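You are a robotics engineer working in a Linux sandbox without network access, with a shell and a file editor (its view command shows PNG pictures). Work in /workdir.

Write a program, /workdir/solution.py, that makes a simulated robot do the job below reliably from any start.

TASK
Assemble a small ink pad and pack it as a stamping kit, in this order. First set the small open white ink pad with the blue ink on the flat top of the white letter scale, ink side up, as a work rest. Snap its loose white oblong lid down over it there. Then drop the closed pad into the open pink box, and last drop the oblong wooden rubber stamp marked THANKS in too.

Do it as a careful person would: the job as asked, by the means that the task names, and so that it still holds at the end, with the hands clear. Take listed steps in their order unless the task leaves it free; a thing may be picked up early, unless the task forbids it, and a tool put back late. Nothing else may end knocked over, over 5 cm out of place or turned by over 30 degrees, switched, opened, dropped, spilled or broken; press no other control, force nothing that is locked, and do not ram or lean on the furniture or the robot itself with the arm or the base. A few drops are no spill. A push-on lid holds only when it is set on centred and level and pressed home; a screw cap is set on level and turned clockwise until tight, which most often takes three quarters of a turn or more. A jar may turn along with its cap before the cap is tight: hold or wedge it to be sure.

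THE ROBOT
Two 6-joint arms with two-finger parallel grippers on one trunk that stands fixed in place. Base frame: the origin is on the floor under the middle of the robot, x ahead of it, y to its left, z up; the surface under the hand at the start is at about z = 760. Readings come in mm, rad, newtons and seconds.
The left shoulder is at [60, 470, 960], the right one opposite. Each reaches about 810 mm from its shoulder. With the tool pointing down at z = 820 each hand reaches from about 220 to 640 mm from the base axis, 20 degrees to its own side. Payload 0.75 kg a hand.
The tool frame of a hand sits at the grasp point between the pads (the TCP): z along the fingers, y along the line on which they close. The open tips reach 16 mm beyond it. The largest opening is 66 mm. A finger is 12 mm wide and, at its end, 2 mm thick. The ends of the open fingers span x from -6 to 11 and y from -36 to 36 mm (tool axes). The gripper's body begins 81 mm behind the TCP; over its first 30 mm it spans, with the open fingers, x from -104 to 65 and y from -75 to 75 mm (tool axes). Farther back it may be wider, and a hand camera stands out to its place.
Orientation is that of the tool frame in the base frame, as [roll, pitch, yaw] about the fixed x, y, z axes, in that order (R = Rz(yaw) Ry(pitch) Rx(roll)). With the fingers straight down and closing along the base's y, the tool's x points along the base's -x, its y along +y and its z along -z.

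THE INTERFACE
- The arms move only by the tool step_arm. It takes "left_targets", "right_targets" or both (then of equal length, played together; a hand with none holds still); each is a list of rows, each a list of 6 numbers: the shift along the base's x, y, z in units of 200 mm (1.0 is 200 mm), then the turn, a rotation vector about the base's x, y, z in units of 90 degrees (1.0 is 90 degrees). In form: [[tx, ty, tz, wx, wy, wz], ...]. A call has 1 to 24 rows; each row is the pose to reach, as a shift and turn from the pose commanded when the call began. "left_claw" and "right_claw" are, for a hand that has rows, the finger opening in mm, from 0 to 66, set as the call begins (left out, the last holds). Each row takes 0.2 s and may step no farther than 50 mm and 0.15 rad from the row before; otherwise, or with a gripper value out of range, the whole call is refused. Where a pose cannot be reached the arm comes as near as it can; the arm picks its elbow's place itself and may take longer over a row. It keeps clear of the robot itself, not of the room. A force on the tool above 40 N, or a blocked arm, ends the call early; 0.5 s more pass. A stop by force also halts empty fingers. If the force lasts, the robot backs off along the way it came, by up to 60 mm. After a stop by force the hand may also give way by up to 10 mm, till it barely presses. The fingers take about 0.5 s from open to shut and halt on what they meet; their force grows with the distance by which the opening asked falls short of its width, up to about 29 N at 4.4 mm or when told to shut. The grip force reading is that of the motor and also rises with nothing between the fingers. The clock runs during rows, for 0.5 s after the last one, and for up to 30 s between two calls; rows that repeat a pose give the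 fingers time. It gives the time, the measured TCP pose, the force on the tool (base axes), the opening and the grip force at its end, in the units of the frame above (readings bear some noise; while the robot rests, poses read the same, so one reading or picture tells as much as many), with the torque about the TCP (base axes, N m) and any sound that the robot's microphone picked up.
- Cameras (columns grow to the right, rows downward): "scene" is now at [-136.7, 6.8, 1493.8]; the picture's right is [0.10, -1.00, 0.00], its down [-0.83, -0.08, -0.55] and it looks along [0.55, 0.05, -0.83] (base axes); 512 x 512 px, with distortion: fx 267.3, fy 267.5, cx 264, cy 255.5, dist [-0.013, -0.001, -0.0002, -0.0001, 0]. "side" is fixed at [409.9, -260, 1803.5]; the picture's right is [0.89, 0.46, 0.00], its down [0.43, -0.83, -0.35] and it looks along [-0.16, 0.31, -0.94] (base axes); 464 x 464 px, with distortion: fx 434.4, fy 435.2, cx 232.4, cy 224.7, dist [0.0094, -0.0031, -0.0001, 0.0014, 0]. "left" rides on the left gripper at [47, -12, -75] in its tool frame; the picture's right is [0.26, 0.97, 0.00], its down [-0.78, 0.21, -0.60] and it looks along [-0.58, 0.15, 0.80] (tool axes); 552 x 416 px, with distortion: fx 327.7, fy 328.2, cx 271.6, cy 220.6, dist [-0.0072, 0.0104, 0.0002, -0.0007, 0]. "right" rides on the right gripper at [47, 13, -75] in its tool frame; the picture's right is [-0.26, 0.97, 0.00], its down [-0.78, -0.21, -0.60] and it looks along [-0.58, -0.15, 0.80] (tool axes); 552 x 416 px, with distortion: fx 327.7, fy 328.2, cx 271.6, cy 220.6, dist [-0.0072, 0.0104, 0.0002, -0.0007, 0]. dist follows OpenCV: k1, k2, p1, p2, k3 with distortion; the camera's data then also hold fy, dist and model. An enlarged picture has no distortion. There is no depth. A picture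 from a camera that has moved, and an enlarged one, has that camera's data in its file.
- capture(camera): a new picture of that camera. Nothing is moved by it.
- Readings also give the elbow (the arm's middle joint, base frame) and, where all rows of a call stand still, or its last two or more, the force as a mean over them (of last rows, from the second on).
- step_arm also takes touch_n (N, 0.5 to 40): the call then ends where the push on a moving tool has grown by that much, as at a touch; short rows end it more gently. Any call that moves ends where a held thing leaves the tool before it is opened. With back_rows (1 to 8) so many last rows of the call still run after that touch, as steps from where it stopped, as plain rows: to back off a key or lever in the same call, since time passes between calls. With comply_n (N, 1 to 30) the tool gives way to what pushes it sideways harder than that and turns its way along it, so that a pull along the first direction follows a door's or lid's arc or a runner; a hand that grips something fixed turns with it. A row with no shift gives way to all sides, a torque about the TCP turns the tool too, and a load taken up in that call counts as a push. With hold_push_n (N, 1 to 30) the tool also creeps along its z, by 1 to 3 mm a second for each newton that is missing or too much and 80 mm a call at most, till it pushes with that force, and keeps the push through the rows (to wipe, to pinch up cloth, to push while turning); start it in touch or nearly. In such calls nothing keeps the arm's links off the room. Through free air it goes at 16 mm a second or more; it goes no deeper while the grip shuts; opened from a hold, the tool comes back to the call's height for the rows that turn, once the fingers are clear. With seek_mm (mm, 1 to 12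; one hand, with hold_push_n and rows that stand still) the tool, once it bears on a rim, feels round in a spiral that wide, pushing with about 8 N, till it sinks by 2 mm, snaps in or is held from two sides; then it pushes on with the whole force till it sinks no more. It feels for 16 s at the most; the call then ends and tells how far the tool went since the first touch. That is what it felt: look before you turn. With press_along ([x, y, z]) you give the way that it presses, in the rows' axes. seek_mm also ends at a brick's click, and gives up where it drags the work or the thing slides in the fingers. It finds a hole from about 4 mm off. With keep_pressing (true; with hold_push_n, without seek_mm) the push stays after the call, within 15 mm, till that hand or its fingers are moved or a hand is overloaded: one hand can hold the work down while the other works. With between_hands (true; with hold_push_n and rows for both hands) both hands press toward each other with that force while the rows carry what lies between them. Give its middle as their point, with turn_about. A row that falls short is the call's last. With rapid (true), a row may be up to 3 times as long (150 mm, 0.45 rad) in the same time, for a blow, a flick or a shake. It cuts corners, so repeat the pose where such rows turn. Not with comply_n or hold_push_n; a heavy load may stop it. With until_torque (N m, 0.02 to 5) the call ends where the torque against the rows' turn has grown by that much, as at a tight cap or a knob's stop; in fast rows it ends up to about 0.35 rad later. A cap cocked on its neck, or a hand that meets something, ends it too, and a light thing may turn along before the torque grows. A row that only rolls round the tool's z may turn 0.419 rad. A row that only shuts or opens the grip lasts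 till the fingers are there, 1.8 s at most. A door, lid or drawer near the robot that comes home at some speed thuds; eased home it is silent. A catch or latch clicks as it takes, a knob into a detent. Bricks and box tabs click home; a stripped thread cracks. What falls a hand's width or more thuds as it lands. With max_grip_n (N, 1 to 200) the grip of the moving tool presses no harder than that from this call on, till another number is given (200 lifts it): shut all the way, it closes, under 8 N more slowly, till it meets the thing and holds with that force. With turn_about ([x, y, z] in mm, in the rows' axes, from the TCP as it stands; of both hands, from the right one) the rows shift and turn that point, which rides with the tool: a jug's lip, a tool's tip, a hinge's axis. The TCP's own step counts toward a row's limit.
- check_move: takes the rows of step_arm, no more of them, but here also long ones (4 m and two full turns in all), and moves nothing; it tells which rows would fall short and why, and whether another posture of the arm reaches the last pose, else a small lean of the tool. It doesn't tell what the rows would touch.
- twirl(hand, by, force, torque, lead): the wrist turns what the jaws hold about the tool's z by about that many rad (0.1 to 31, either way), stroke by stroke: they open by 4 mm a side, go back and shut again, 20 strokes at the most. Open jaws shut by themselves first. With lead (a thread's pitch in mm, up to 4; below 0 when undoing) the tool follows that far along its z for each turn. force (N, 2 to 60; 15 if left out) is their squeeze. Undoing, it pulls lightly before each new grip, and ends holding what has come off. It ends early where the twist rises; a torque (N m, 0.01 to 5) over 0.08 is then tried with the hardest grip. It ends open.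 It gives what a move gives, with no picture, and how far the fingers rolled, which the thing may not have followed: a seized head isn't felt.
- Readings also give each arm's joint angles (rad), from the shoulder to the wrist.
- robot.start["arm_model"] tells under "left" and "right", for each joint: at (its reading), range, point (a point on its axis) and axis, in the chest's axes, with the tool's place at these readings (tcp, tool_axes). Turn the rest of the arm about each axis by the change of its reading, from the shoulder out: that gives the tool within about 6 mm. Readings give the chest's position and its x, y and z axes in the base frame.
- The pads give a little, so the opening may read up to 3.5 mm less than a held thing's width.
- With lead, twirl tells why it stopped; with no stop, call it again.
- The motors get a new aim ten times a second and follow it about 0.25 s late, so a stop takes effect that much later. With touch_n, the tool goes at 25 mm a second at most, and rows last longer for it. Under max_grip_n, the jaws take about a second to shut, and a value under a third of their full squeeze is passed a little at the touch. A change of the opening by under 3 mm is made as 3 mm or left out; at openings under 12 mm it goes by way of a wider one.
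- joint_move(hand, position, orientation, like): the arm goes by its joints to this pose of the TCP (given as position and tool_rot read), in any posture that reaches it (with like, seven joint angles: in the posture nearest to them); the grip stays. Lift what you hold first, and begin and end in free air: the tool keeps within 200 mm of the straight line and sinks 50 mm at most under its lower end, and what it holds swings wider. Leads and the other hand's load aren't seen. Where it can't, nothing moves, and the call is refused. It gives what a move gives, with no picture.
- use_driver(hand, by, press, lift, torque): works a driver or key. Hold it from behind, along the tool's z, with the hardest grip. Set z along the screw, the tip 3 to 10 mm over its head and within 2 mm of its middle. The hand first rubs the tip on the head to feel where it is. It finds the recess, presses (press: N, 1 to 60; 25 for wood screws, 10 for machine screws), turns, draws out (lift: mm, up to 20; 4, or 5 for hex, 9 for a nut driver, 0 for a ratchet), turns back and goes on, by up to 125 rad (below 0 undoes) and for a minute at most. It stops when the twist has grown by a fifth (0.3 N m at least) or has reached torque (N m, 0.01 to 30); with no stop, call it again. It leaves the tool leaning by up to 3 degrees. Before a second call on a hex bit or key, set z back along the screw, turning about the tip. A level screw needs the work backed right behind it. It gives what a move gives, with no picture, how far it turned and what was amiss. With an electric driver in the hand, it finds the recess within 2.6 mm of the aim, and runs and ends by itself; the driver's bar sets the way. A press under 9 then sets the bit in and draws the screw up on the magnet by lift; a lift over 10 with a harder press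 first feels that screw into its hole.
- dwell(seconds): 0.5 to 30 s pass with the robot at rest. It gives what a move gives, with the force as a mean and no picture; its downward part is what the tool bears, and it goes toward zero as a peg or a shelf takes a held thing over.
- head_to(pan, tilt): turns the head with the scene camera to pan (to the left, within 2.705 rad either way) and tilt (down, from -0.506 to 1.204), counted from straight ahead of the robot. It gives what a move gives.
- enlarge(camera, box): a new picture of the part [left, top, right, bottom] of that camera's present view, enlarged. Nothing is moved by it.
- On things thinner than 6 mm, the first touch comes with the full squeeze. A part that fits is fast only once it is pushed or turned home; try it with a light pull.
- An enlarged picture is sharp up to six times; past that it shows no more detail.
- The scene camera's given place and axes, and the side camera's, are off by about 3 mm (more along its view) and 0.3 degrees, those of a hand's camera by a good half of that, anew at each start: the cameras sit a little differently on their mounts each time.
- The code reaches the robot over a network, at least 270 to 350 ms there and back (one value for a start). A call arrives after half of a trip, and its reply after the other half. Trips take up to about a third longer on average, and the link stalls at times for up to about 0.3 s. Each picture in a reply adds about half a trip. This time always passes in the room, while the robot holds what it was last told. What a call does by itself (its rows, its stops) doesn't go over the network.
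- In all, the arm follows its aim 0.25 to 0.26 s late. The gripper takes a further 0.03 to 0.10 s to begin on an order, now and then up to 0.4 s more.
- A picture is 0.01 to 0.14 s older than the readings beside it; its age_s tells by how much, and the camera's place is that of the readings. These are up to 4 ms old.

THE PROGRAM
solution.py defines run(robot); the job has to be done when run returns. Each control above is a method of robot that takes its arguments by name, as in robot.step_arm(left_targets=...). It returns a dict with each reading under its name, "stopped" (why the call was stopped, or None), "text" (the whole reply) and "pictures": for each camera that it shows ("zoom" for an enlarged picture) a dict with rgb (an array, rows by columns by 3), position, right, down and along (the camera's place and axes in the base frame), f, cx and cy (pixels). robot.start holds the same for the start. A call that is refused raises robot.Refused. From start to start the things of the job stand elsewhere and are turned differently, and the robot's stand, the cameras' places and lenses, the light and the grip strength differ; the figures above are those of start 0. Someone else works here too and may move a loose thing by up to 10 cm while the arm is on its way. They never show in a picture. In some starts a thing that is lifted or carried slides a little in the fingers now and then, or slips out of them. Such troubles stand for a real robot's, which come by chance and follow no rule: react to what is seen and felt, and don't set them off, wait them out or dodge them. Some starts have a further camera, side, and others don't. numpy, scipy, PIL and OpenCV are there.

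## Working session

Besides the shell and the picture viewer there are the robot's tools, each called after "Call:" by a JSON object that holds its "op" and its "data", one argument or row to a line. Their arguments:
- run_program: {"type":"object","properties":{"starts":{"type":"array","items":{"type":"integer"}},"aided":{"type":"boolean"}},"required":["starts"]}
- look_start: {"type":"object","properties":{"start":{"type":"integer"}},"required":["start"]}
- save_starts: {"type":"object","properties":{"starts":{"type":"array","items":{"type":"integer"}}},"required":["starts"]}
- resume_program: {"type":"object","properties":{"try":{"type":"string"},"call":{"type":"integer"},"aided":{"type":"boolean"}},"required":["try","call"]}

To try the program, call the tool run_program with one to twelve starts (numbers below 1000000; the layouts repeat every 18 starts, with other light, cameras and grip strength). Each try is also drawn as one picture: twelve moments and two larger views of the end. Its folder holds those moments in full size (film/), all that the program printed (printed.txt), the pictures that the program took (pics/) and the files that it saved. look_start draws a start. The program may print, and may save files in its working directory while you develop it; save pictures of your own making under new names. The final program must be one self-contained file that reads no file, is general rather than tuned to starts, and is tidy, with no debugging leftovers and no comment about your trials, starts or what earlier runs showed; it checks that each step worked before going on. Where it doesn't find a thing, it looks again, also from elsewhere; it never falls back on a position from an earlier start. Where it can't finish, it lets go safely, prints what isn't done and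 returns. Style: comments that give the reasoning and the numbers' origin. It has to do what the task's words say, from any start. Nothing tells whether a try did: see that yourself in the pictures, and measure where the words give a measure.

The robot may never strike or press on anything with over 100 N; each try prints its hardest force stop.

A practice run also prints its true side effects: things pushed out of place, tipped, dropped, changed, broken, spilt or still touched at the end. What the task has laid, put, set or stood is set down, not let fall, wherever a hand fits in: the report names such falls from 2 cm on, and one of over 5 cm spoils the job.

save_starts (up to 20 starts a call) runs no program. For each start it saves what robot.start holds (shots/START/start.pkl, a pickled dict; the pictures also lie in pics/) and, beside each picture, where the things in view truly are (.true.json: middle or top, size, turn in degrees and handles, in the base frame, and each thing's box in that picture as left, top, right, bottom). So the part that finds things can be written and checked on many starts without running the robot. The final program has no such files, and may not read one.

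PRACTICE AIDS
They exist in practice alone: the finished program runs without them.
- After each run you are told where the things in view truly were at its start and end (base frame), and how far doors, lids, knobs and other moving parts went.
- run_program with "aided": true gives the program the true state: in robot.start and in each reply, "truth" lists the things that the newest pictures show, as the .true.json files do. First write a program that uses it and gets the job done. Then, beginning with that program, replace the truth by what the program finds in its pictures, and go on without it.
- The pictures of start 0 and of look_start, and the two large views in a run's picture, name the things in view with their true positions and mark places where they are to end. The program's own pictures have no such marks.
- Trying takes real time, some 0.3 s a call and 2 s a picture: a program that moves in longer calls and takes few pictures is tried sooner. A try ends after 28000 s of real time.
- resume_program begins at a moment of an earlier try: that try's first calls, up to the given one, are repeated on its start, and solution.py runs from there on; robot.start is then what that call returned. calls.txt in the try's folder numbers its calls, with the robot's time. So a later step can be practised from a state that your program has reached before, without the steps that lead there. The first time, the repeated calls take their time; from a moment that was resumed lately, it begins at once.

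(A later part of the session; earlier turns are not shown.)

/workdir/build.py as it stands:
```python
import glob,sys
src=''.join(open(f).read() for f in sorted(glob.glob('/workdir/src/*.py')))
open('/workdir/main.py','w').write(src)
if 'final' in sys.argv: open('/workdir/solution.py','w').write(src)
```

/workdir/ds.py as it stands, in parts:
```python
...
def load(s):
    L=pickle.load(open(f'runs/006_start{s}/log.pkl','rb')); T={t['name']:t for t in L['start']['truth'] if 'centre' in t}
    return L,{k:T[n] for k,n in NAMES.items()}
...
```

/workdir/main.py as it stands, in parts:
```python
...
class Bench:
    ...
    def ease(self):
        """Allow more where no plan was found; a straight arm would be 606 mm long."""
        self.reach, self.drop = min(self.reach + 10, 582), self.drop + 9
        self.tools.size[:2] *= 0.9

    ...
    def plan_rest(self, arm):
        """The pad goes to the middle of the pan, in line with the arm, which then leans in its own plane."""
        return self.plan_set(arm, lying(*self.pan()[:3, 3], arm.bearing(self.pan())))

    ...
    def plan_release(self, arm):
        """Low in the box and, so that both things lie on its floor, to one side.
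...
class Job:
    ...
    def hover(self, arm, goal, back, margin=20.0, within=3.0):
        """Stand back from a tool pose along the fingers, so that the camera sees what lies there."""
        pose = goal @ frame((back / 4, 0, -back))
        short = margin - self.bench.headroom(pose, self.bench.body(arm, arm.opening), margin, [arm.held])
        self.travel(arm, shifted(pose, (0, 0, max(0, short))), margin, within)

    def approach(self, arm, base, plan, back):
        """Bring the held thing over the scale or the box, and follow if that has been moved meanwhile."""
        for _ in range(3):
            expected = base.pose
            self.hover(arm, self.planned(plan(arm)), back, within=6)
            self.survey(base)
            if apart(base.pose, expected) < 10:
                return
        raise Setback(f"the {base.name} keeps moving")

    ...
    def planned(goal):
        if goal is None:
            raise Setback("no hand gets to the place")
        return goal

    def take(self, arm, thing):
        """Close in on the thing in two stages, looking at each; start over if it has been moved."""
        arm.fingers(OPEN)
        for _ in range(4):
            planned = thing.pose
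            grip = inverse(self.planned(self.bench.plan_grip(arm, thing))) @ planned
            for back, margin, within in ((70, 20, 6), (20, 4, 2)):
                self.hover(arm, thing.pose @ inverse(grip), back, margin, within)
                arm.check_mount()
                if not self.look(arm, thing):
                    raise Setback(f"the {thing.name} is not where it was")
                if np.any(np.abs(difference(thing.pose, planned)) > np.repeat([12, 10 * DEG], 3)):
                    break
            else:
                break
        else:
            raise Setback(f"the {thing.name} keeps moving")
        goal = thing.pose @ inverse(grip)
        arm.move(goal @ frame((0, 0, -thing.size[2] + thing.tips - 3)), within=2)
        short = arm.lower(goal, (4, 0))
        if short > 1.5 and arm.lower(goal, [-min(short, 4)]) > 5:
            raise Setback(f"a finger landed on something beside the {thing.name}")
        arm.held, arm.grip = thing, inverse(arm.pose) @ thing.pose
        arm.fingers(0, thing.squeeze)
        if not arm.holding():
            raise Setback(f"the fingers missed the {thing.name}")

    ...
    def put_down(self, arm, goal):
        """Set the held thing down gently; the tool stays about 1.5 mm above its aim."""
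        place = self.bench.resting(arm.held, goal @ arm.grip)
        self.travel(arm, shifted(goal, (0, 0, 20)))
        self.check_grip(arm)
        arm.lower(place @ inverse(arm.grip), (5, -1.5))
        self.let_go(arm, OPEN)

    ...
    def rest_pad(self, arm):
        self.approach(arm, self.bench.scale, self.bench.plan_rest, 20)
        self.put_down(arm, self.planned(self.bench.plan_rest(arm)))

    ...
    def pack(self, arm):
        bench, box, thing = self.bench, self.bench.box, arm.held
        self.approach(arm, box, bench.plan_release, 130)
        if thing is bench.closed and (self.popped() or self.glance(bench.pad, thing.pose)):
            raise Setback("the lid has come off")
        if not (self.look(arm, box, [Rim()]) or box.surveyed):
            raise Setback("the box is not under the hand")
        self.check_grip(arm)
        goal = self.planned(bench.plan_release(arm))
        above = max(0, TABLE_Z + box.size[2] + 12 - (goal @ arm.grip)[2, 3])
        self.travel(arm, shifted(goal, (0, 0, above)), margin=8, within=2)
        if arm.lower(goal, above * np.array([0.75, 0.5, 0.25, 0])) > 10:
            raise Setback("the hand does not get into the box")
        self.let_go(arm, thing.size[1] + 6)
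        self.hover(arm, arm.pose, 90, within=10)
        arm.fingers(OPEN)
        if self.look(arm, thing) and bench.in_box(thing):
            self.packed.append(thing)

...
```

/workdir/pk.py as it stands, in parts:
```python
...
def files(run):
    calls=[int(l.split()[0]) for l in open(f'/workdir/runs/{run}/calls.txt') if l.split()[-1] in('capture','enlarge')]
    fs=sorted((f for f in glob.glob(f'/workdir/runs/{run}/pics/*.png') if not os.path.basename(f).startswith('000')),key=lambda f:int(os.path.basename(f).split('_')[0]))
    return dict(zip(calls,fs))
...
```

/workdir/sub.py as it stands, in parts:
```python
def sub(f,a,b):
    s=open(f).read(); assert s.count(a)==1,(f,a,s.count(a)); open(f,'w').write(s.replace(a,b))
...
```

View /workdir/runs/038_start131/film.png

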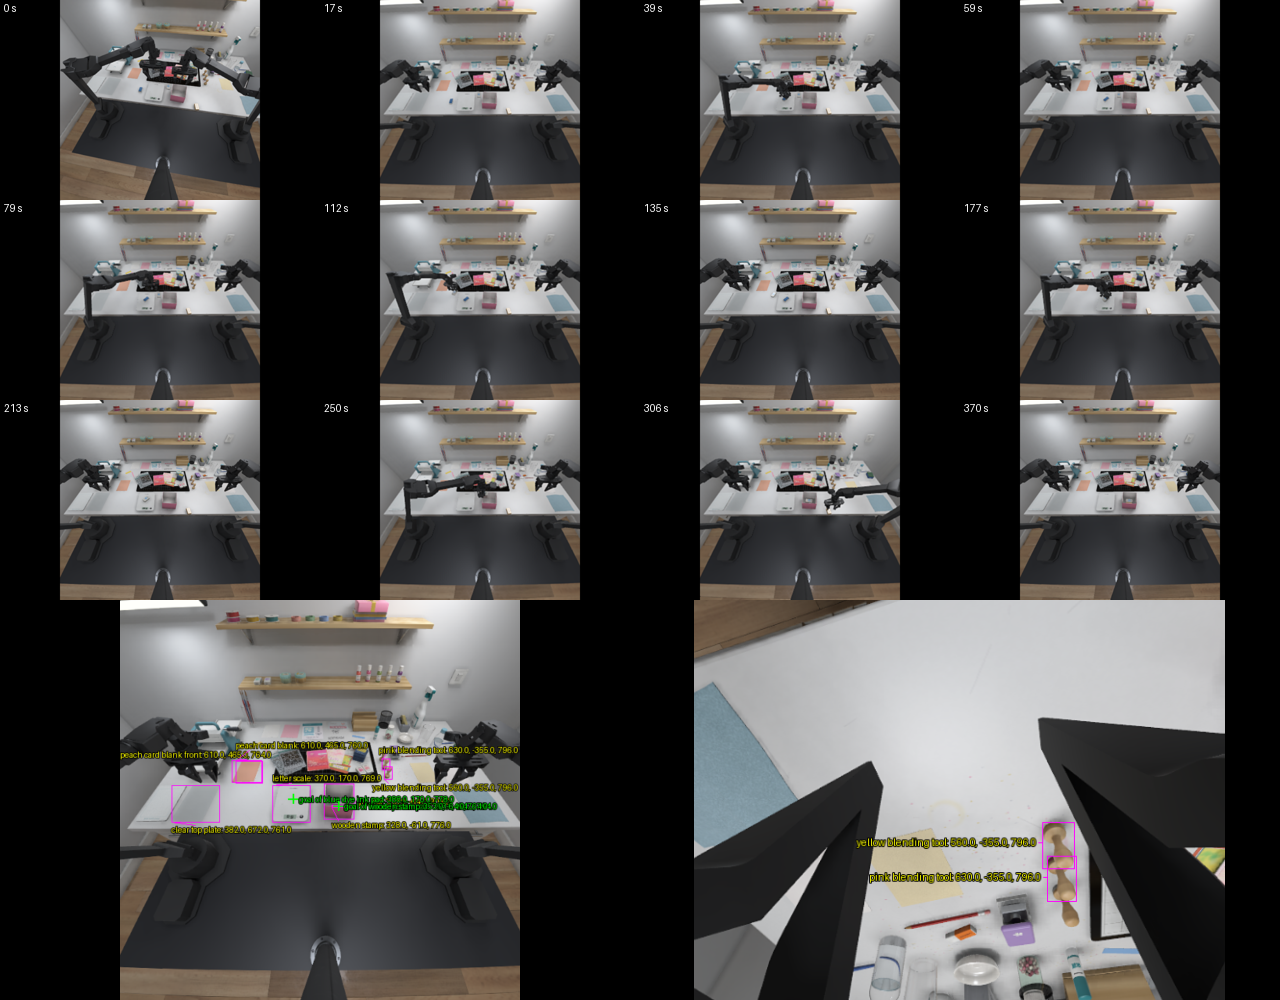

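```bash
cd /workdir; ls runs/030_start200 runs/038_start150; cat pk.py; sed -n 1,5p runs/030_start200/calls.txt | cut -c1-300; grep -n " grip " runs/038_start150/log.txt | cut -c1-120
```

```text
runs/030_start200:
calls.txt
film
film.png
pics
printed.txt
solution.py

runs/038_start150:
calls.txt
film
film.png
log.txt
pics
printed.txt
solution.py
"pk.py run call... -> picture files of these calls"
import sys,glob,os
def files(run):
    calls=[int(l.split()[0]) for l in open(f'/workdir/runs/{run}/calls.txt') if l.split()[-1] in('capture','enlarge')]
    fs=sorted((f for f in glob.glob(f'/workdir/runs/{run}/pics/*.png') if not os.path.basename(f).startswith('000')),key=lambda f:int(os.path.basename(f).split('_')[0]))
    return dict(zip(calls,fs))
if __name__=='__main__':
    F=files(sys.argv[1]); print(*[F[int(c)] for c in sys.argv[2:]])
1 1.3 s head_to
2 3.4 s joint_move
3 5.1 s joint_move
4 5.4 s capture
5 5.9 s enlarge
22:[33 44s]  grip ink pad [-0.  -0.7  0.4][-0.1  0.1  0. ] [ 3.1 -0.1 18.4] sh [1.0, 1.0] [393.8 167.7 797.7] y-42.1 t0.
43:[60 114s]  grip lid [0.1 1.4 0.2][ 0.1  0.1 -0.2] [ 3.5 -0.1 17.3] sh [1.0, 1.0] [518.4 343.3 780.3] y20.3 t0.3 TRUE 
65:[88 169s]  grip lid [1.1 0.1 0.3][-0.1 -0.   0.3] [ 5.6 -0.1 19.8] sh [1.0, 1.0] [362.1 121.9 813.2] y-42.7 t0.7 TRUE
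69:[91 174s]  grip lid [ 0. -0.  0.][-0.  0. -0.] [ 5.6 -0.1 19.8] sh [1.0, 1.0] [396.8 172.6 804.7] y-41.3 t0.5 TRUE [3
75:[98 185s]  grip lid [-0. -0. -0.][ 0.1 -0.  -0. ] [ 5.6 -0.1 19.8] sh [1.0, 1.0] [361.5 122.9 814.6] y-42.3 t0.1 TRUE
79:[102 192s]  grip closed pad [ 0.  0. -0.][-0.  0. -0.] [ 5.6 -0.1 25.4] sh [1.0, 1.0] [395.3 174.6 796.8] y-41.7 t0.3
103:[134 249s]  grip closed pad [-0.7 -1.  -2. ][-0.1 -0.6 -0.2] [ 4.5 -0.1 17.8] sh [1.0, 1.0] [333.8 -27.1 909.7] y-10
108:[138 262s]  grip closed pad [-0. -0. -0.][ 0.  -0.1  0. ] [ 4.4 -0.1 17.8] sh [1.0, 1.0] [394.6 172.8 799.4] y-42.1 
129:[167 324s]  grip closed pad [-0.4 -0.4 -0.9][-0.1 -0.6 -0.1] [ 4.4 -0.1 17.2] sh [1.0, 1.0] [378.9  21.5 780. ] y-99
154:[207 412s]  grip closed pad [ 1.2 -2.  -0.2][-0.1  0.4 -0. ] [-2.3  0.  14.6] sh [1.0, 1.0] [ 341.8 -144.2  915. ] y
179:[241 485s]  grip stamp [-0.1  0.5 -0.4][-0.1  0.1 -0.3] [ 2.2  0.2 24.2] sh [1.0, 1.0] [ 333.1 -134.6  907.7] y82.2 
```

```bash
cd /workdir && cat sheet.py; python3 sheet.py pics/a.png 3 0.75 $(python3 pk.py 038_start150 88 98 207 134 $(grep "look closed pad" runs/038_start150/log.txt | tail -1 | sed 's/^\[\([0-9]*\).*/\1/')) $(python3 - <<'E'
import pk
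F=pk.files('030_start200'); print(*[F[c] for c in sorted(F) if 193<=c<=215 and ('right' in F[c] or 'zoom' in F[c])][-4:])
E
); sed -n '188,215p' runs/030_start200/calls.txt | tr '\n' ';'
```

```text
import sys
from PIL import Image,ImageDraw
def sheet(files,out,cols=3,scale=1.0):
    ims=[Image.open(f).convert('RGB') for f in files]
    w=int(max(i.width for i in ims)*scale);h=int(max(i.height for i in ims)*scale)
    rows=(len(ims)+cols-1)//cols
    W=Image.new('RGB',(w*cols,h*rows))
    for k,(i,f) in enumerate(zip(ims,files)):
        if scale!=1: i=i.resize((int(i.width*scale),int(i.height*scale)),Image.LANCZOS)
        ImageDraw.Draw(i).text((3,3),'/'.join(f.split('/')[-3::2]),fill=(255,255,0))
        W.paste(i,((k%cols)*w,(k//cols)*h))
    W.save(out)
if __name__=='__main__':
    sheet(sys.argv[4:],sys.argv[1],int(sys.argv[2]),float(sys.argv[3]))
188 360.8 s step_arm;189 362.0 s step_arm;190 363.2 s step_arm;191 365.9 s step_arm;192 372.1 s step_arm;193 374.8 s step_arm;194 375.1 s enlarge;195 375.9 s enlarge;196 376.4 s enlarge;197 376.9 s enlarge;198 381.5 s step_arm;199 383.0 s step_arm;200 384.4 s step_arm;201 385.8 s step_arm;202 387.3 s step_arm;203 389.7 s step_arm;204 393.4 s step_arm;205 395.5 s step_arm;206 395.8 s enlarge;207 402.1 s step_arm;208 407.7 s step_arm;209 411.4 s step_arm;210 412.4 s joint_move;211 412.7 s capture;212 413.2 s enlarge;213 414.2 s enlarge;214 414.8 s enlarge;215 416.8 s step_arm;
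```

View /workdir/pics/a.png

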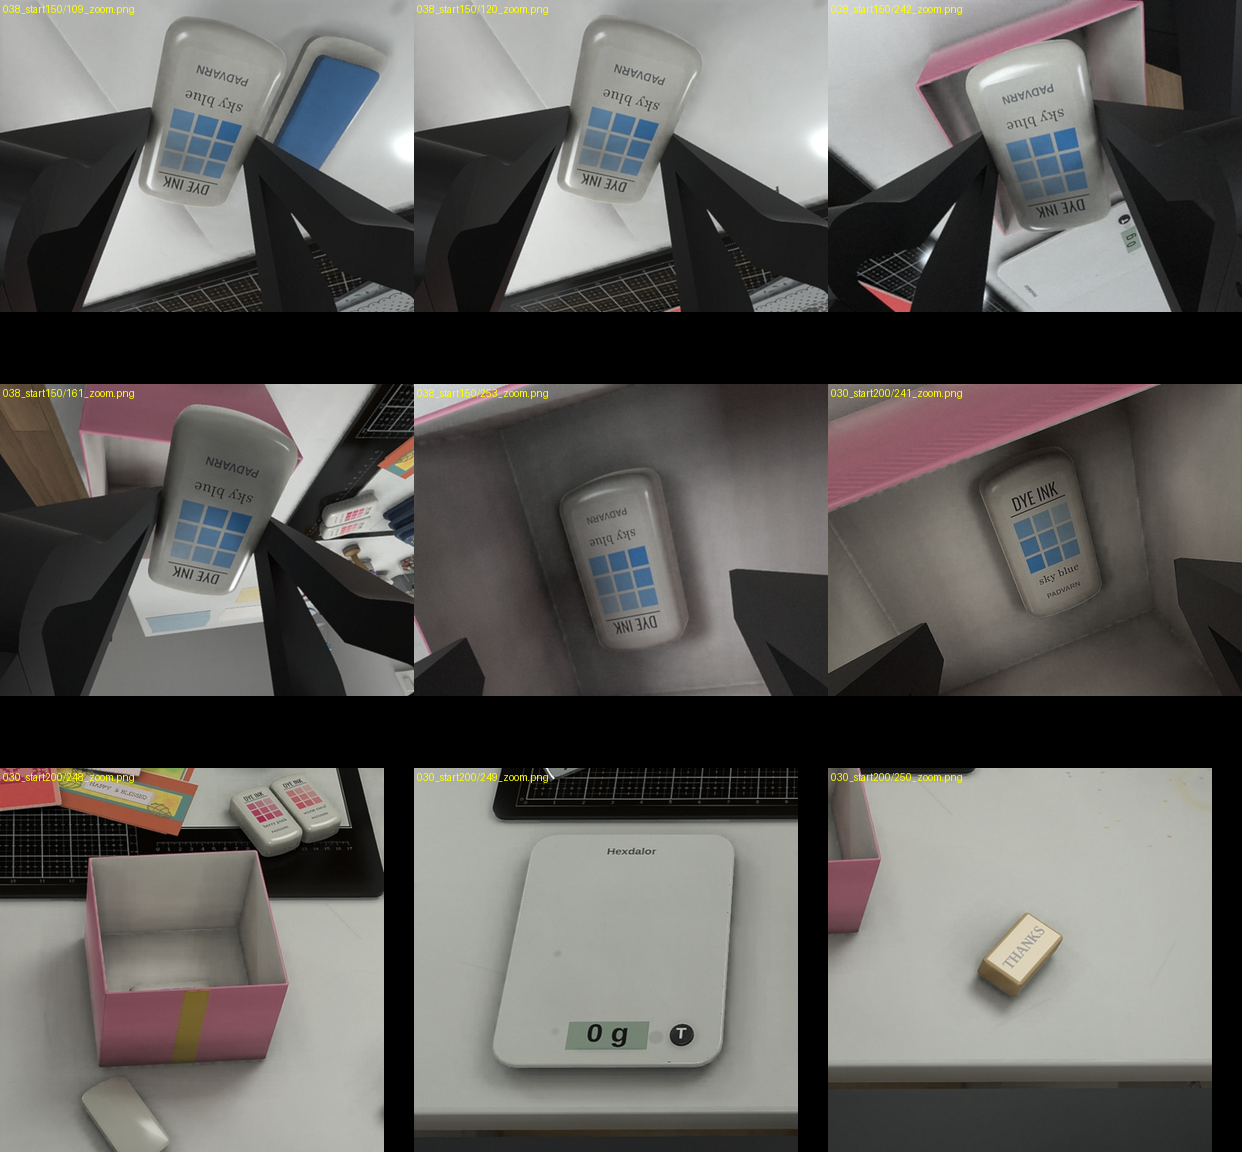

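```bash
cd /workdir && cat sub.py && python3 - <<'E'
from sub import *
sub(J,'''    def take(self, arm, thing):
        """Close in''','''    def insist(self, plan, arm):
        """A plan that held at the grip may just fail after a closer look; stretching a little beats starting over."""
        goal = plan(arm)
        if goal is None:
            self.bench.ease()
            goal = plan(arm)
        return self.planned(goal)

    def take(self, arm, thing):
        """Close in''')
sub(J,"self.hover(arm, self.planned(plan(arm)), back, within=6)","self.hover(arm, self.insist(plan, arm), back, within=6)")
sub(J,"self.put_down(arm, self.planned(self.bench.plan_rest(arm)))","self.put_down(arm, self.insist(self.bench.plan_rest, arm))")
sub(J,"goal = self.planned(bench.plan_release(arm))","goal = self.insist(bench.plan_release, arm)")
E
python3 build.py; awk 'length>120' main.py
python3 - <<'E'
import json,glob
for s in range(18):
    for f in glob.glob(f'/workdir/shots/{s}/pics/000_scene.true.json'):
        d=json.load(open(f)); d=d if isinstance(d,list) else d.get('things',d)
        print(s,[ (t['name'][-5:],t['centre'][:2]) for t in d if t['name'] in('gift box','wooden stamp','blue dye ink pad') and 'centre' in t])
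E
grep -n "pop" runs/019_start12/log.txt | head -3; grep -n -B8 "pop" runs/019_start12/log.txt | head -14 | cut -c1-200
```

```text
def sub(f,a,b):
    s=open(f).read(); assert s.count(a)==1,(f,a,s.count(a)); open(f,'w').write(s.replace(a,b))
G,V,A,B,J='src/a_geometry.py','src/b_vision.py','src/c_arm.py','src/d_bench.py','src/e_job.py'
0 [('k pad', [345.0, 450.0]), ('stamp', [376.0, -282.0]), ('t box', [378.0, -95.0])]
1 [('k pad', [436.0, 397.0]), ('stamp', [471.0, -322.0]), ('t box', [420.0, -128.0])]
2 [('k pad', [271.0, 340.0]), ('stamp', [316.0, -297.0]), ('t box', [407.0, -111.0])]
3 [('k pad', [352.0, 318.0]), ('stamp', [377.0, -333.0]), ('t box', [446.0, -120.0])]
4 [('k pad', [426.0, 312.0]), ('stamp', [445.0, -427.0]), ('t box', [420.0, -216.0])]
5 [('k pad', [378.0, 326.0]), ('stamp', [254.0, -243.0]), ('t box', [353.0, -64.0])]
6 [('k pad', [413.0, 441.0]), ('stamp', [346.0, -316.0]), ('t box', [328.0, -99.0])]
7 [('k pad', [362.0, 439.0]), ('stamp', [336.0, -317.0]), ('t box', [376.0, -42.0])]
8 [('k pad', [441.0, 412.0]), ('stamp', [331.0, -362.0]), ('t box', [321.0, -55.0])]
9 [('k pad', [438.0, 296.0]), ('stamp', [383.0, -307.0]), ('t box', [336.0, -76.0])]
10 [('k pad', [435.0, 377.0]), ('stamp', [318.0, -232.0]), ('t box', [310.0, -80.0])]
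11 [('k pad', [347.0, 337.0]), ('stamp', [444.0, -258.0]), ('t box', [388.0, -90.0])]
12 [('k pad', [356.0, 300.0]), ('stamp', [359.0, -415.0]), ('t box', [414.0, -174.0])]
13 [('k pad', [374.0, 312.0]), ('stamp', [474.0, -232.0]), ('t box', [321.0, -65.0])]
14 [('k pad', [462.0, 321.0]), ('stamp', [489.0, -312.0]), ('t box', [347.0, -18.0])]
15 [('k pad', [414.0, 366.0]), ('stamp', [531.0, -221.0]), ('t box', [356.0, -116.0])]
16 [('k pad', [418.0, 316.0]), ('stamp', [420.0, -328.0]), ('t box', [313.0, -69.0])]
17 [('k pad', [426.0, 471.0]), ('stamp', [371.0, -331.0]), ('t box', [289.0, -127.0])]
96:[133 265s]    ! heard: pop
88-[124 240s] TAKE left closed pad
89-[125 246s]   fingers 54.0 53.8 0.1
90-[127 257s]   move l 2 [389.1 120.5 867. ] [0.4 0.3 3. ][-0.1 -0.   0.5] F [-12.  12.  -1.] s492
91-[128 257s]  look closed pad True 1 [398.6 110.3 778. ] y-47.1 t0.0 err [  6.3 -10.1  -5.1][ 2.9 -4.9 -4. ] new [ 0.2  0.4 -2. ][-0.3  0.   0.1] j5 1.17 sh [1.0, 1.0] TRUE [394.0, 116.0] z784.0 y-13
92-[129 260s]   move l 1 [397.6 111.3 817. ] [-0.7 -0.1  0.7][-0.2  0.1 -0.1] F [-10.  11.   3.] s496
93-[130 260s]  look closed pad True 1 [398.2 110.4 778. ] y-47.1 t0.0 err [  5.  -10.8  -4.9][ 2.7 -4.8 -4.5] new [-0.1 -0.   0.5][ 0.  -0.1 -0. ] j5 1.08 sh [1.0, 1.0] TRUE [394.0, 116.0] z784.0 y-13
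94-[131 262s]   move l 1 [400.6 107.9 814.6] [-0.  -1.  -1.3][-0.3 -0.1 -0.1] F [-13.  13.   2.] s500
95-[132 264s]   lower 1 [-1.1  0.4  1.1][0.3 0.1 0.1] F [-2.  2.  5.]
96:[133 265s]    ! heard: pop
```

```bash
cd /workdir && echo '{"414":["pop"]}' > flips.json
```

```text
(no output)
```

Call:
{"op": "run_program", "data": {
  "starts": [12,153,154,155,157,158],
  "aided": true
}}

```text
start 12: the program ran to its end; ended at 446 s after 216 calls; force stops 0; side effects: none; picture: runs/039_start12/film.png
truly, at the start (base frame, mm): blue dye ink pad middle [356.0, 300.0, 767.0], turned 64.0 degrees; letter scale pan top [388.0, 120.0, 778.0], turned -90.0 degrees; gift box top [414.0, -174.0, 764.0], turned -156.0 degrees; wooden stamp middle [359.0, -415.0, 772.0], turned 163.0 degrees; gift box middle [414.0, -174.0, 808.0], turned -156.0 degrees; letter scale middle [370.0, 120.0, 769.0], turned -90.0 degrees; letter scale tare button middle [284.0, 65.0, 779.0], slid to -0.0 (shut 0.0, open 2.0); blue dye pad lid middle [460.0, -10.0, 766.0], turned -90.0 degrees; pink dye pad lid middle [589.0, -257.0, 778.0], turned -66.0 degrees; pink dye ink pad middle [589.0, -257.0, 773.0], turned -66.0 degrees; coral dye pad lid middle [606.0, -294.0, 778.0], turned -66.0 degrees; orange card flap middle [635.0, -125.0, 768.0], turned to -0.0 degrees (shut 0.0, open 178.0); coral dye ink pad middle [606.0, -294.0, 773.0], turned -66.0 degrees; leaf folder flap middle [657.0, 189.0, 769.0], turned to -0.0 degrees (shut 0.0, open 178.0); leaf embossing folder middle [657.0, 189.0, 767.0], turned -59.0 degrees; yellow blending tool middle [560.0, -405.0, 796.0], turned -90.0 degrees
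truly, at the end (base frame, mm): blue dye ink pad middle [422.0, -193.0, 771.0], turned 114.0 degrees; letter scale pan top [388.0, 120.0, 778.0], turned -90.0 degrees; gift box top [414.0, -174.0, 764.0], turned -156.0 degrees; wooden stamp middle [402.0, -156.0, 776.0], turned -157.0 degrees; clear top plate middle [382.0, 622.0, 761.0], turned -92.0 degrees; gift box middle [414.0, -174.0, 808.0], turned -156.0 degrees; blue dye pad lid middle [422.0, -193.0, 776.0], turned -66.0 degrees; yellow blending tool middle [560.0, -405.0, 796.0], turned -90.0 degrees; letter scale middle [370.0, 120.0, 769.0], turned -90.0 degrees; pink blending tool middle [630.0, -405.0, 796.0], turned -90.0 degrees; peach card blank front middle [610.0, 415.0, 764.0], turned to 2.4 degrees (shut 0.0, open 178.0); pink dye pad lid middle [589.0, -257.0, 778.0], turned -66.0 degrees; peach card blank middle [610.0, 415.0, 760.0], turned -92.0 degrees; coral dye pad lid middle [606.0, -294.0, 778.0], turned -66.0 degrees; pink dye ink pad middle [589.0, -257.0, 773.0], turned -66.0 degrees; coral dye ink pad middle [606.0, -294.0, 773.0], turned -66.0 degrees
truly, parts that move: letter scale tare button slides from 0 (shut) to 2 (open) mm: -0 at the start, -0 to -0 on the way, -0 at the end; orange card flap turns from 0 (shut) to 178 (open) degrees: -0 at the start, -0 to -0 on the way, -0 at the end; leaf folder flap turns from 0 (shut) to 178 (open) degrees: -0 at the start, -0 to -0 on the way, -0 at the end; peach card blank front turns from 0 (shut) to 178 (open) degrees: 2.4 at the start, 2.4 to 2.4 on the way, 2.4 at the end; flower folder flap turns from 0 (shut) to 178 (open) degrees: -0 at the start, -0 to -0 on the way, -0 at the end; dragonfly greeting card front turns from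 0 (shut) to 178 (open) degrees: -0 at the start, -0 to -0 on the way, -0 at the end
216 Done.

start 153: the program ran to its end; ended at 428 s after 212 calls; force stops 0; side effects: none; picture: runs/039_start153/film.png
truly, at the start (base frame, mm): blue dye ink pad middle [438.0, 296.0, 767.0], turned 80.0 degrees; letter scale pan top [388.0, 170.0, 778.0], turned -90.0 degrees; gift box top [336.0, -76.0, 764.0], turned 173.0 degrees; wooden stamp middle [383.0, -307.0, 772.0], turned -98.0 degrees; gift box middle [336.0, -76.0, 808.0], turned 173.0 degrees; letter scale tare button middle [284.0, 115.0, 779.0], slid to -0.0 (shut 0.0, open 2.0); letter scale middle [370.0, 170.0, 769.0], turned -90.0 degrees; blue dye pad lid middle [460.0, 40.0, 766.0], turned -90.0 degrees; pink dye pad lid middle [589.0, -207.0, 778.0], turned -66.0 degrees; pink dye ink pad middle [589.0, -207.0, 773.0], turned -66.0 degrees
truly, at the end (base frame, mm): blue dye ink pad middle [318.0, -93.0, 771.0], turned -94.0 degrees; letter scale pan top [388.0, 170.0, 778.0], turned -90.0 degrees; gift box top [336.0, -76.0, 764.0], turned 173.0 degrees; wooden stamp middle [338.0, -55.0, 776.0], turned 175.0 degrees; yellow blending tool middle [560.0, -355.0, 796.0], turned -90.0 degrees; letter scale middle [370.0, 170.0, 769.0], turned -90.0 degrees; clear top plate middle [382.0, 672.0, 761.0], turned -92.0 degrees; letter scale tare button middle [284.0, 115.0, 779.0], slid to -0.0 (shut 0.0, open 2.0); blue dye pad lid middle [318.0, -93.0, 776.0], turned 86.0 degrees; gift box middle [336.0, -76.0, 808.0], turned 173.0 degrees; pink blending tool middle [630.0, -355.0, 796.0], turned -90.0 degrees; peach card blank front middle [610.0, 465.0, 764.0],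 turned to 2.4 degrees (shut 0.0, open 178.0); peach card blank middle [610.0, 465.0, 760.0], turned -92.0 degrees; coral dye pad lid middle [606.0, -244.0, 778.0], turned -66.0 degrees
truly, parts that move: letter scale tare button slides from 0 (shut) to 2 (open) mm: -0 at the start, -0 to -0 on the way, -0 at the end; peach card blank front turns from 0 (shut) to 178 (open) degrees: 2.4 at the start, 2.4 to 2.4 on the way, 2.4 at the end; leaf folder flap turns from 0 (shut) to 178 (open) degrees: -0 at the start, -0 to -0 on the way, -0 at the end; flower folder flap turns from 0 (shut) to 178 (open) degrees: -0 at the start, -0 to -0 on the way, -0 at the end; dragonfly greeting card front turns from 0 (shut) to 178 (open) degrees: -0 at the start, -0 to -0 on the way, -0 at the end; orange card flap turns from 0 (shut) to 178 (open) degrees: -0 at the start, -0 to -0 on the way, -0 at the end
173 Setback: the stamp is not where it was
212 Done.

start 154: the program ran to its end; ended at 401 s after 193 calls; force stops 0; side effects: none; picture: runs/039_start154/film.png
truly, at the start (base frame, mm): blue dye ink pad middle [435.0, 377.0, 767.0], turned -26.0 degrees; letter scale pan top [388.0, 170.0, 778.0], turned -90.0 degrees; gift box top [310.0, -80.0, 764.0], turned -104.0 degrees; wooden stamp middle [318.0, -232.0, 772.0], turned 111.0 degrees; gift box middle [310.0, -80.0, 808.0], turned -104.0 degrees; letter scale tare button middle [284.0, 115.0, 779.0], slid to -0.0 (shut 0.0, open 2.0); letter scale middle [370.0, 170.0, 769.0], turned -90.0 degrees; blue dye pad lid middle [460.0, 40.0, 766.0], turned -90.0 degrees; pink dye pad lid middle [589.0, -207.0, 778.0], turned -66.0 degrees; pink dye ink pad middle [589.0, -207.0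, 773.0], turned -66.0 degrees; coral dye pad lid middle [606.0, -244.0, 778.0], turned -66.0 degrees; coral dye ink pad middle [606.0, -244.0, 773.0], turned -66.0 degrees; orange card flap middle [635.0, -75.0, 768.0], turned to -0.0 degrees (shut 0.0, open 178.0); yellow blending tool middle [560.0, -355.0, 796.0], turned -90.0 degrees; orange greeting card middle [677.0, -88.0, 767.0], turned -111.0 degrees; leaf folder flap middle [657.0, 239.0, 769.0], turned to -0.0 degrees (shut 0.0, open 178.0)
truly, at the end (base frame, mm): blue dye ink pad middle [304.0, -106.0, 771.0], turned -99.0 degrees; letter scale pan top [388.0, 170.0, 778.0], turned -90.0 degrees; gift box top [310.0, -80.0, 764.0], turned -104.0 degrees; wooden stamp middle [301.0, -58.0, 776.0], turned -15.0 degrees; yellow blending tool middle [560.0, -355.0, 796.0], turned -90.0 degrees; letter scale middle [370.0, 170.0, 769.0], turned -90.0 degrees; clear top plate middle [382.0, 672.0, 761.0], turned -92.0 degrees; blue dye pad lid middle [304.0, -106.0, 776.0], turned -98.0 degrees; gift box middle [310.0, -80.0, 808.0], turned -104.0 degrees; pink blending tool middle [630.0, -355.0, 796.0], turned -90.0 degrees; peach card blank front middle [610.0, 465.0, 764.0], turned to 2.4 degrees (shut 0.0, open 178.0); peach card blank middle [610.0, 465.0, 760.0], turned -92.0 degrees; cream card panel middle [595.0, -585.0, 760.0], turned -87.0 degrees
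truly, parts that move: letter scale tare button slides from 0 (shut) to 2 (open) mm: -0 at the start, -0 to -0 on the way, -0 at the end; orange card flap turns from 0 (shut) to 178 (open) degrees: -0 at the start, -0 to -0 on the way, -0 at the end; leaf folder flap turns from 0 (shut) to 178 (open) degrees: -0 at the start, -0 to -0 on the way, -0 at the end; peach card blank front turns from 0 (shut) to 178 (open) degrees: 2.4 at the start, 2.4 to 2.4 on the way, 2.4 at the end; flower folder flap turns from 0 (shut) to 178 (open) degrees: -0 at the start, -0 to -0 on the way, -0 at the end; top paper chest drawer slides from 0 (shut) to 495 (open) mm: 0 at the start, 0 to 0 on the way, 0 at the end; dragonfly greeting card front turns from 0 (shut) to 178 (open) degrees: -0 at the start, -0 to -0 on the way, -0 at the end
193 Done.

start 155: the program ran to its end; ended at 485 s after 239 calls; force stops 0; side effects: none; picture: runs/039_start155/film.png
truly, at the start (base frame, mm): blue dye ink pad middle [347.0, 337.0, 767.0], turned 61.0 degrees; letter scale pan top [388.0, 170.0, 778.0], turned -90.0 degrees; gift box top [388.0, -90.0, 764.0], turned 27.0 degrees; wooden stamp middle [444.0, -258.0, 772.0], turned 98.0 degrees; gift box middle [388.0, -90.0, 808.0], turned 27.0 degrees; letter scale tare button middle [284.0, 115.0, 779.0], slid to -0.0 (shut 0.0, open 2.0); letter scale middle [370.0, 170.0, 769.0], turned -90.0 degrees; blue dye pad lid middle [460.0, 40.0, 766.0], turned -90.0 degrees; pink dye pad lid middle [589.0, -207.0, 778.0], turned -66.0 degrees; pink dye ink pad middle [589.0, -207.0, 773.0], turned -66.0 degrees; coral dye pad lid middle [606.0, -244.0, 778.0], turned -66.0 degrees; coral dye ink pad middle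 [606.0, -244.0, 773.0], turned -66.0 degrees; yellow blending tool middle [560.0, -355.0, 796.0], turned -90.0 degrees; orange card flap middle [635.0, -75.0, 768.0], turned to -0.0 degrees (shut 0.0, open 178.0); orange greeting card middle [677.0, -88.0, 767.0], turned -111.0 degrees
truly, at the end (base frame, mm): blue dye ink pad middle [379.0, -72.0, 771.0], turned -63.0 degrees; letter scale pan top [388.0, 170.0, 778.0], turned -90.0 degrees; gift box top [388.0, -90.0, 764.0], turned 27.0 degrees; wooden stamp middle [399.0, -114.0, 776.0], turned 27.0 degrees; letter scale middle [370.0, 170.0, 769.0], turned -90.0 degrees; yellow blending tool middle [560.0, -355.0, 796.0], turned -90.0 degrees; clear top plate middle [382.0, 672.0, 761.0], turned -92.0 degrees; letter scale tare button middle [284.0, 115.0, 779.0], slid to -0.0 (shut 0.0, open 2.0); gift box middle [388.0, -90.0, 808.0], turned 27.0 degrees; peach card blank front middle [610.0, 465.0, 764.0], turned to 2.4 degrees (shut 0.0, open 178.0); peach card blank middle [610.0, 465.0, 760.0], turned -92.0 degrees; pink blending tool middle [630.0, -355.0, 796.0], turned -90.0 degrees
truly, parts that move: letter scale tare button slides from 0 (shut) to 2 (open) mm: -0 at the start, -0 to -0 on the way, -0 at the end; orange card flap turns from 0 (shut) to 178 (open) degrees: -0 at the start, -0 to -0 on the way, -0 at the end; peach card blank front turns from 0 (shut) to 178 (open) degrees: 2.4 at the start, 2.4 to 2.4 on the way, 2.4 at the end; leaf folder flap turns from 0 (shut) to 178 (open) degrees: -0 at the start, -0 to -0 on the way, -0 at the end; flower folder flap turns from 0 (shut) to 178 (open) degrees: -0 at the start, -0 to -0 on the way, -0 at the end; dragonfly greeting card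 front turns from 0 (shut) to 178 (open) degrees: -0 at the start, -0 to -0 on the way, -0 at the end
159 Setback: the right hand stopped in row 7 (right hand): the held thing left the tool; the commanded pose is now the measured one
239 Done.

start 157: the program ran to its end; ended at 943 s after 456 calls; force stops 0; side effects: none; picture: runs/039_start157/film.png
truly, at the start (base frame, mm): blue dye ink pad middle [374.0, 312.0, 767.0], turned 108.0 degrees; letter scale pan top [388.0, 170.0, 778.0], turned -90.0 degrees; gift box top [321.0, -65.0, 764.0], turned 161.0 degrees; wooden stamp middle [474.0, -232.0, 772.0], turned 163.0 degrees; gift box middle [321.0, -65.0, 808.0], turned 161.0 degrees; letter scale tare button middle [284.0, 115.0, 779.0], slid to -0.0 (shut 0.0, open 2.0); letter scale middle [370.0, 170.0, 769.0], turned -90.0 degrees; blue dye pad lid middle [460.0, 40.0, 766.0], turned -90.0 degrees; pink dye pad lid middle [589.0, -207.0, 778.0], turned -66.0 degrees; pink dye ink pad middle [589.0, -207.0, 773.0], turned -66.0 degrees; orange card flap middle [635.0, -75.0, 768.0], turned to -0.0 degrees (shut 0.0, open 178.0); coral dye pad lid middle [606.0, -244.0, 778.0], turned -66.0 degrees; coral dye ink pad middle [606.0, -244.0, 773.0], turned -66.0 degrees; yellow blending tool middle [560.0, -355.0, 796.0], turned -90.0 degrees; orange greeting card middle [677.0, -88.0, 767.0], turned -111.0 degrees
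truly, at the end (base frame, mm): blue dye ink pad middle [315.0, -83.0, 771.0], turned 70.0 degrees; letter scale pan top [388.0, 170.0, 778.0], turned -90.0 degrees; gift box top [321.0, -65.0, 764.0], turned 161.0 degrees; wooden stamp middle [326.0, -43.0, 776.0], turned 161.0 degrees; yellow blending tool middle [560.0, -355.0, 796.0], turned -90.0 degrees; letter scale middle [370.0, 170.0, 769.0], turned -90.0 degrees; clear top plate middle [382.0, 672.0, 761.0], turned -92.0 degrees; letter scale tare button middle [284.0, 115.0, 779.0], slid to -0.0 (shut 0.0, open 2.0); blue dye pad lid middle [315.0, -83.0, 776.0], turned -110.0 degrees; pink blending tool middle [630.0, -355.0, 796.0], turned -90.0 degrees; gift box middle [321.0, -65.0, 808.0], turned 161.0 degrees; peach card blank front middle [610.0, 465.0, 764.0], turned to 2.4 degrees (shut 0.0, open 178.0); peach card blank middle [610.0, 465.0, 760.0], turned -92.0 degrees; cream card panel middle [595.0, -585.0, 760.0], turned -87.0 degrees; coral dye pad lid middle [606.0, -244.0, 778.0], turned -66.0 degrees
truly, parts that move: letter scale tare button slides from 0 (shut) to 2 (open) mm: -0 at the start, -0 to -0 on the way, -0 at the end; orange card flap turns from 0 (shut) to 178 (open) degrees: -0 at the start, -0 to -0 on the way, -0 at the end; peach card blank front turns from 0 (shut) to 178 (open) degrees: 2.4 at the start, 2.4 to 2.4 on the way, 2.4 at the end; leaf folder flap turns from 0 (shut) to 178 (open) degrees: -0 at the start, -0 to -0 on the way, -0 at the end; flower folder flap turns from 0 (shut) to 178 (open) degrees: -0 at the start, -0 to -0 on the way, -0 at the end; dragonfly greeting card front turns from 0 (shut) to 178 (open) degrees: -0 at the start, -0 to -0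 on the way, -0 at the end; embosser crank turns from 0 (shut) to 360 (open) degrees: -0 at the start, -0 to -0 on the way, -0 at the end; punch lever turns from 0 (shut) to 15 (open) degrees: -0 at the start, -0 to -0 on the way, -0 at the end
100 Setback: the ink pad is not where it was
122 Setback: the ink pad is not where it was
188 Setback: not to be seen: ink pad
248 Setback: not to be seen: ink pad
260 Setback: the ink pad is not where it was
301 Setback: the ink pad is not where it was
456 Done.

start 158: the program ran to its end; ended at 380 s after 187 calls; force stops 0; side effects: none; picture: runs/039_start158/film.png
truly, at the start (base frame, mm): blue dye ink pad middle [462.0, 321.0, 767.0], turned 15.0 degrees; letter scale pan top [438.0, 170.0, 778.0], turned -90.0 degrees; gift box top [347.0, -18.0, 764.0], turned -15.0 degrees; wooden stamp middle [489.0, -312.0, 772.0], turned 43.0 degrees; gift box middle [347.0, -18.0, 808.0], turned -15.0 degrees; letter scale tare button middle [334.0, 115.0, 779.0], slid to -0.0 (shut 0.0, open 2.0); letter scale middle [420.0, 170.0, 769.0], turned -90.0 degrees; blue dye pad lid middle [510.0, 40.0, 766.0], turned -90.0 degrees; pink dye pad lid middle [639.0, -207.0, 778.0], turned -66.0 degrees; pink dye ink pad middle [639.0, -207.0, 773.0], turned -66.0 degrees; coral dye pad lid middle [656.0, -244.0, 778.0], turned -66.0 degrees; coral dye ink pad middle [656.0, -244.0, 773.0], turned -66.0 degrees; orange card flap middle [685.0, -75.0, 768.0], turned to -0.0 degrees (shut 0.0, open 178.0); yellow blending tool middle [610.0, -355.0, 796.0], turned -90.0 degrees
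truly, at the end (base frame, mm): blue dye ink pad middle [369.0, -21.0, 771.0], turned -15.0 degrees; letter scale pan top [438.0, 170.0, 778.0], turned -90.0 degrees; gift box top [347.0, -18.0, 764.0], turned -15.0 degrees; wooden stamp middle [324.0, -15.0, 776.0], turned 76.0 degrees; letter scale middle [420.0, 170.0, 769.0], turned -90.0 degrees; clear top plate middle [432.0, 672.0, 761.0], turned -92.0 degrees; letter scale tare button middle [334.0, 115.0, 779.0], slid to -0.0 (shut 0.0, open 2.0); yellow blending tool middle [610.0, -355.0, 796.0], turned -90.0 degrees
truly, parts that move: letter scale tare button slides from 0 (shut) to 2 (open) mm: -0 at the start, -0 to -0 on the way, -0 at the end; orange card flap turns from 0 (shut) to 178 (open) degrees: -0 at the start, -0 to -0 on the way, -0 at the end; peach card blank front turns from 0 (shut) to 178 (open) degrees: 2.4 at the start, 2.4 to 2.4 on the way, 2.4 at the end; leaf folder flap turns from 0 (shut) to 178 (open) degrees: -0 at the start, -0 to -0 on the way, -0 at the end; flower folder flap turns from 0 (shut) to 178 (open) degrees: -0 at the start, -0 to -0 on the way, -0 at the end; dragonfly greeting card front turns from 0 (shut) to 178 (open) degrees: -0 at the start, -0 to -0 on the way, -0 at the end
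187 Done.
```

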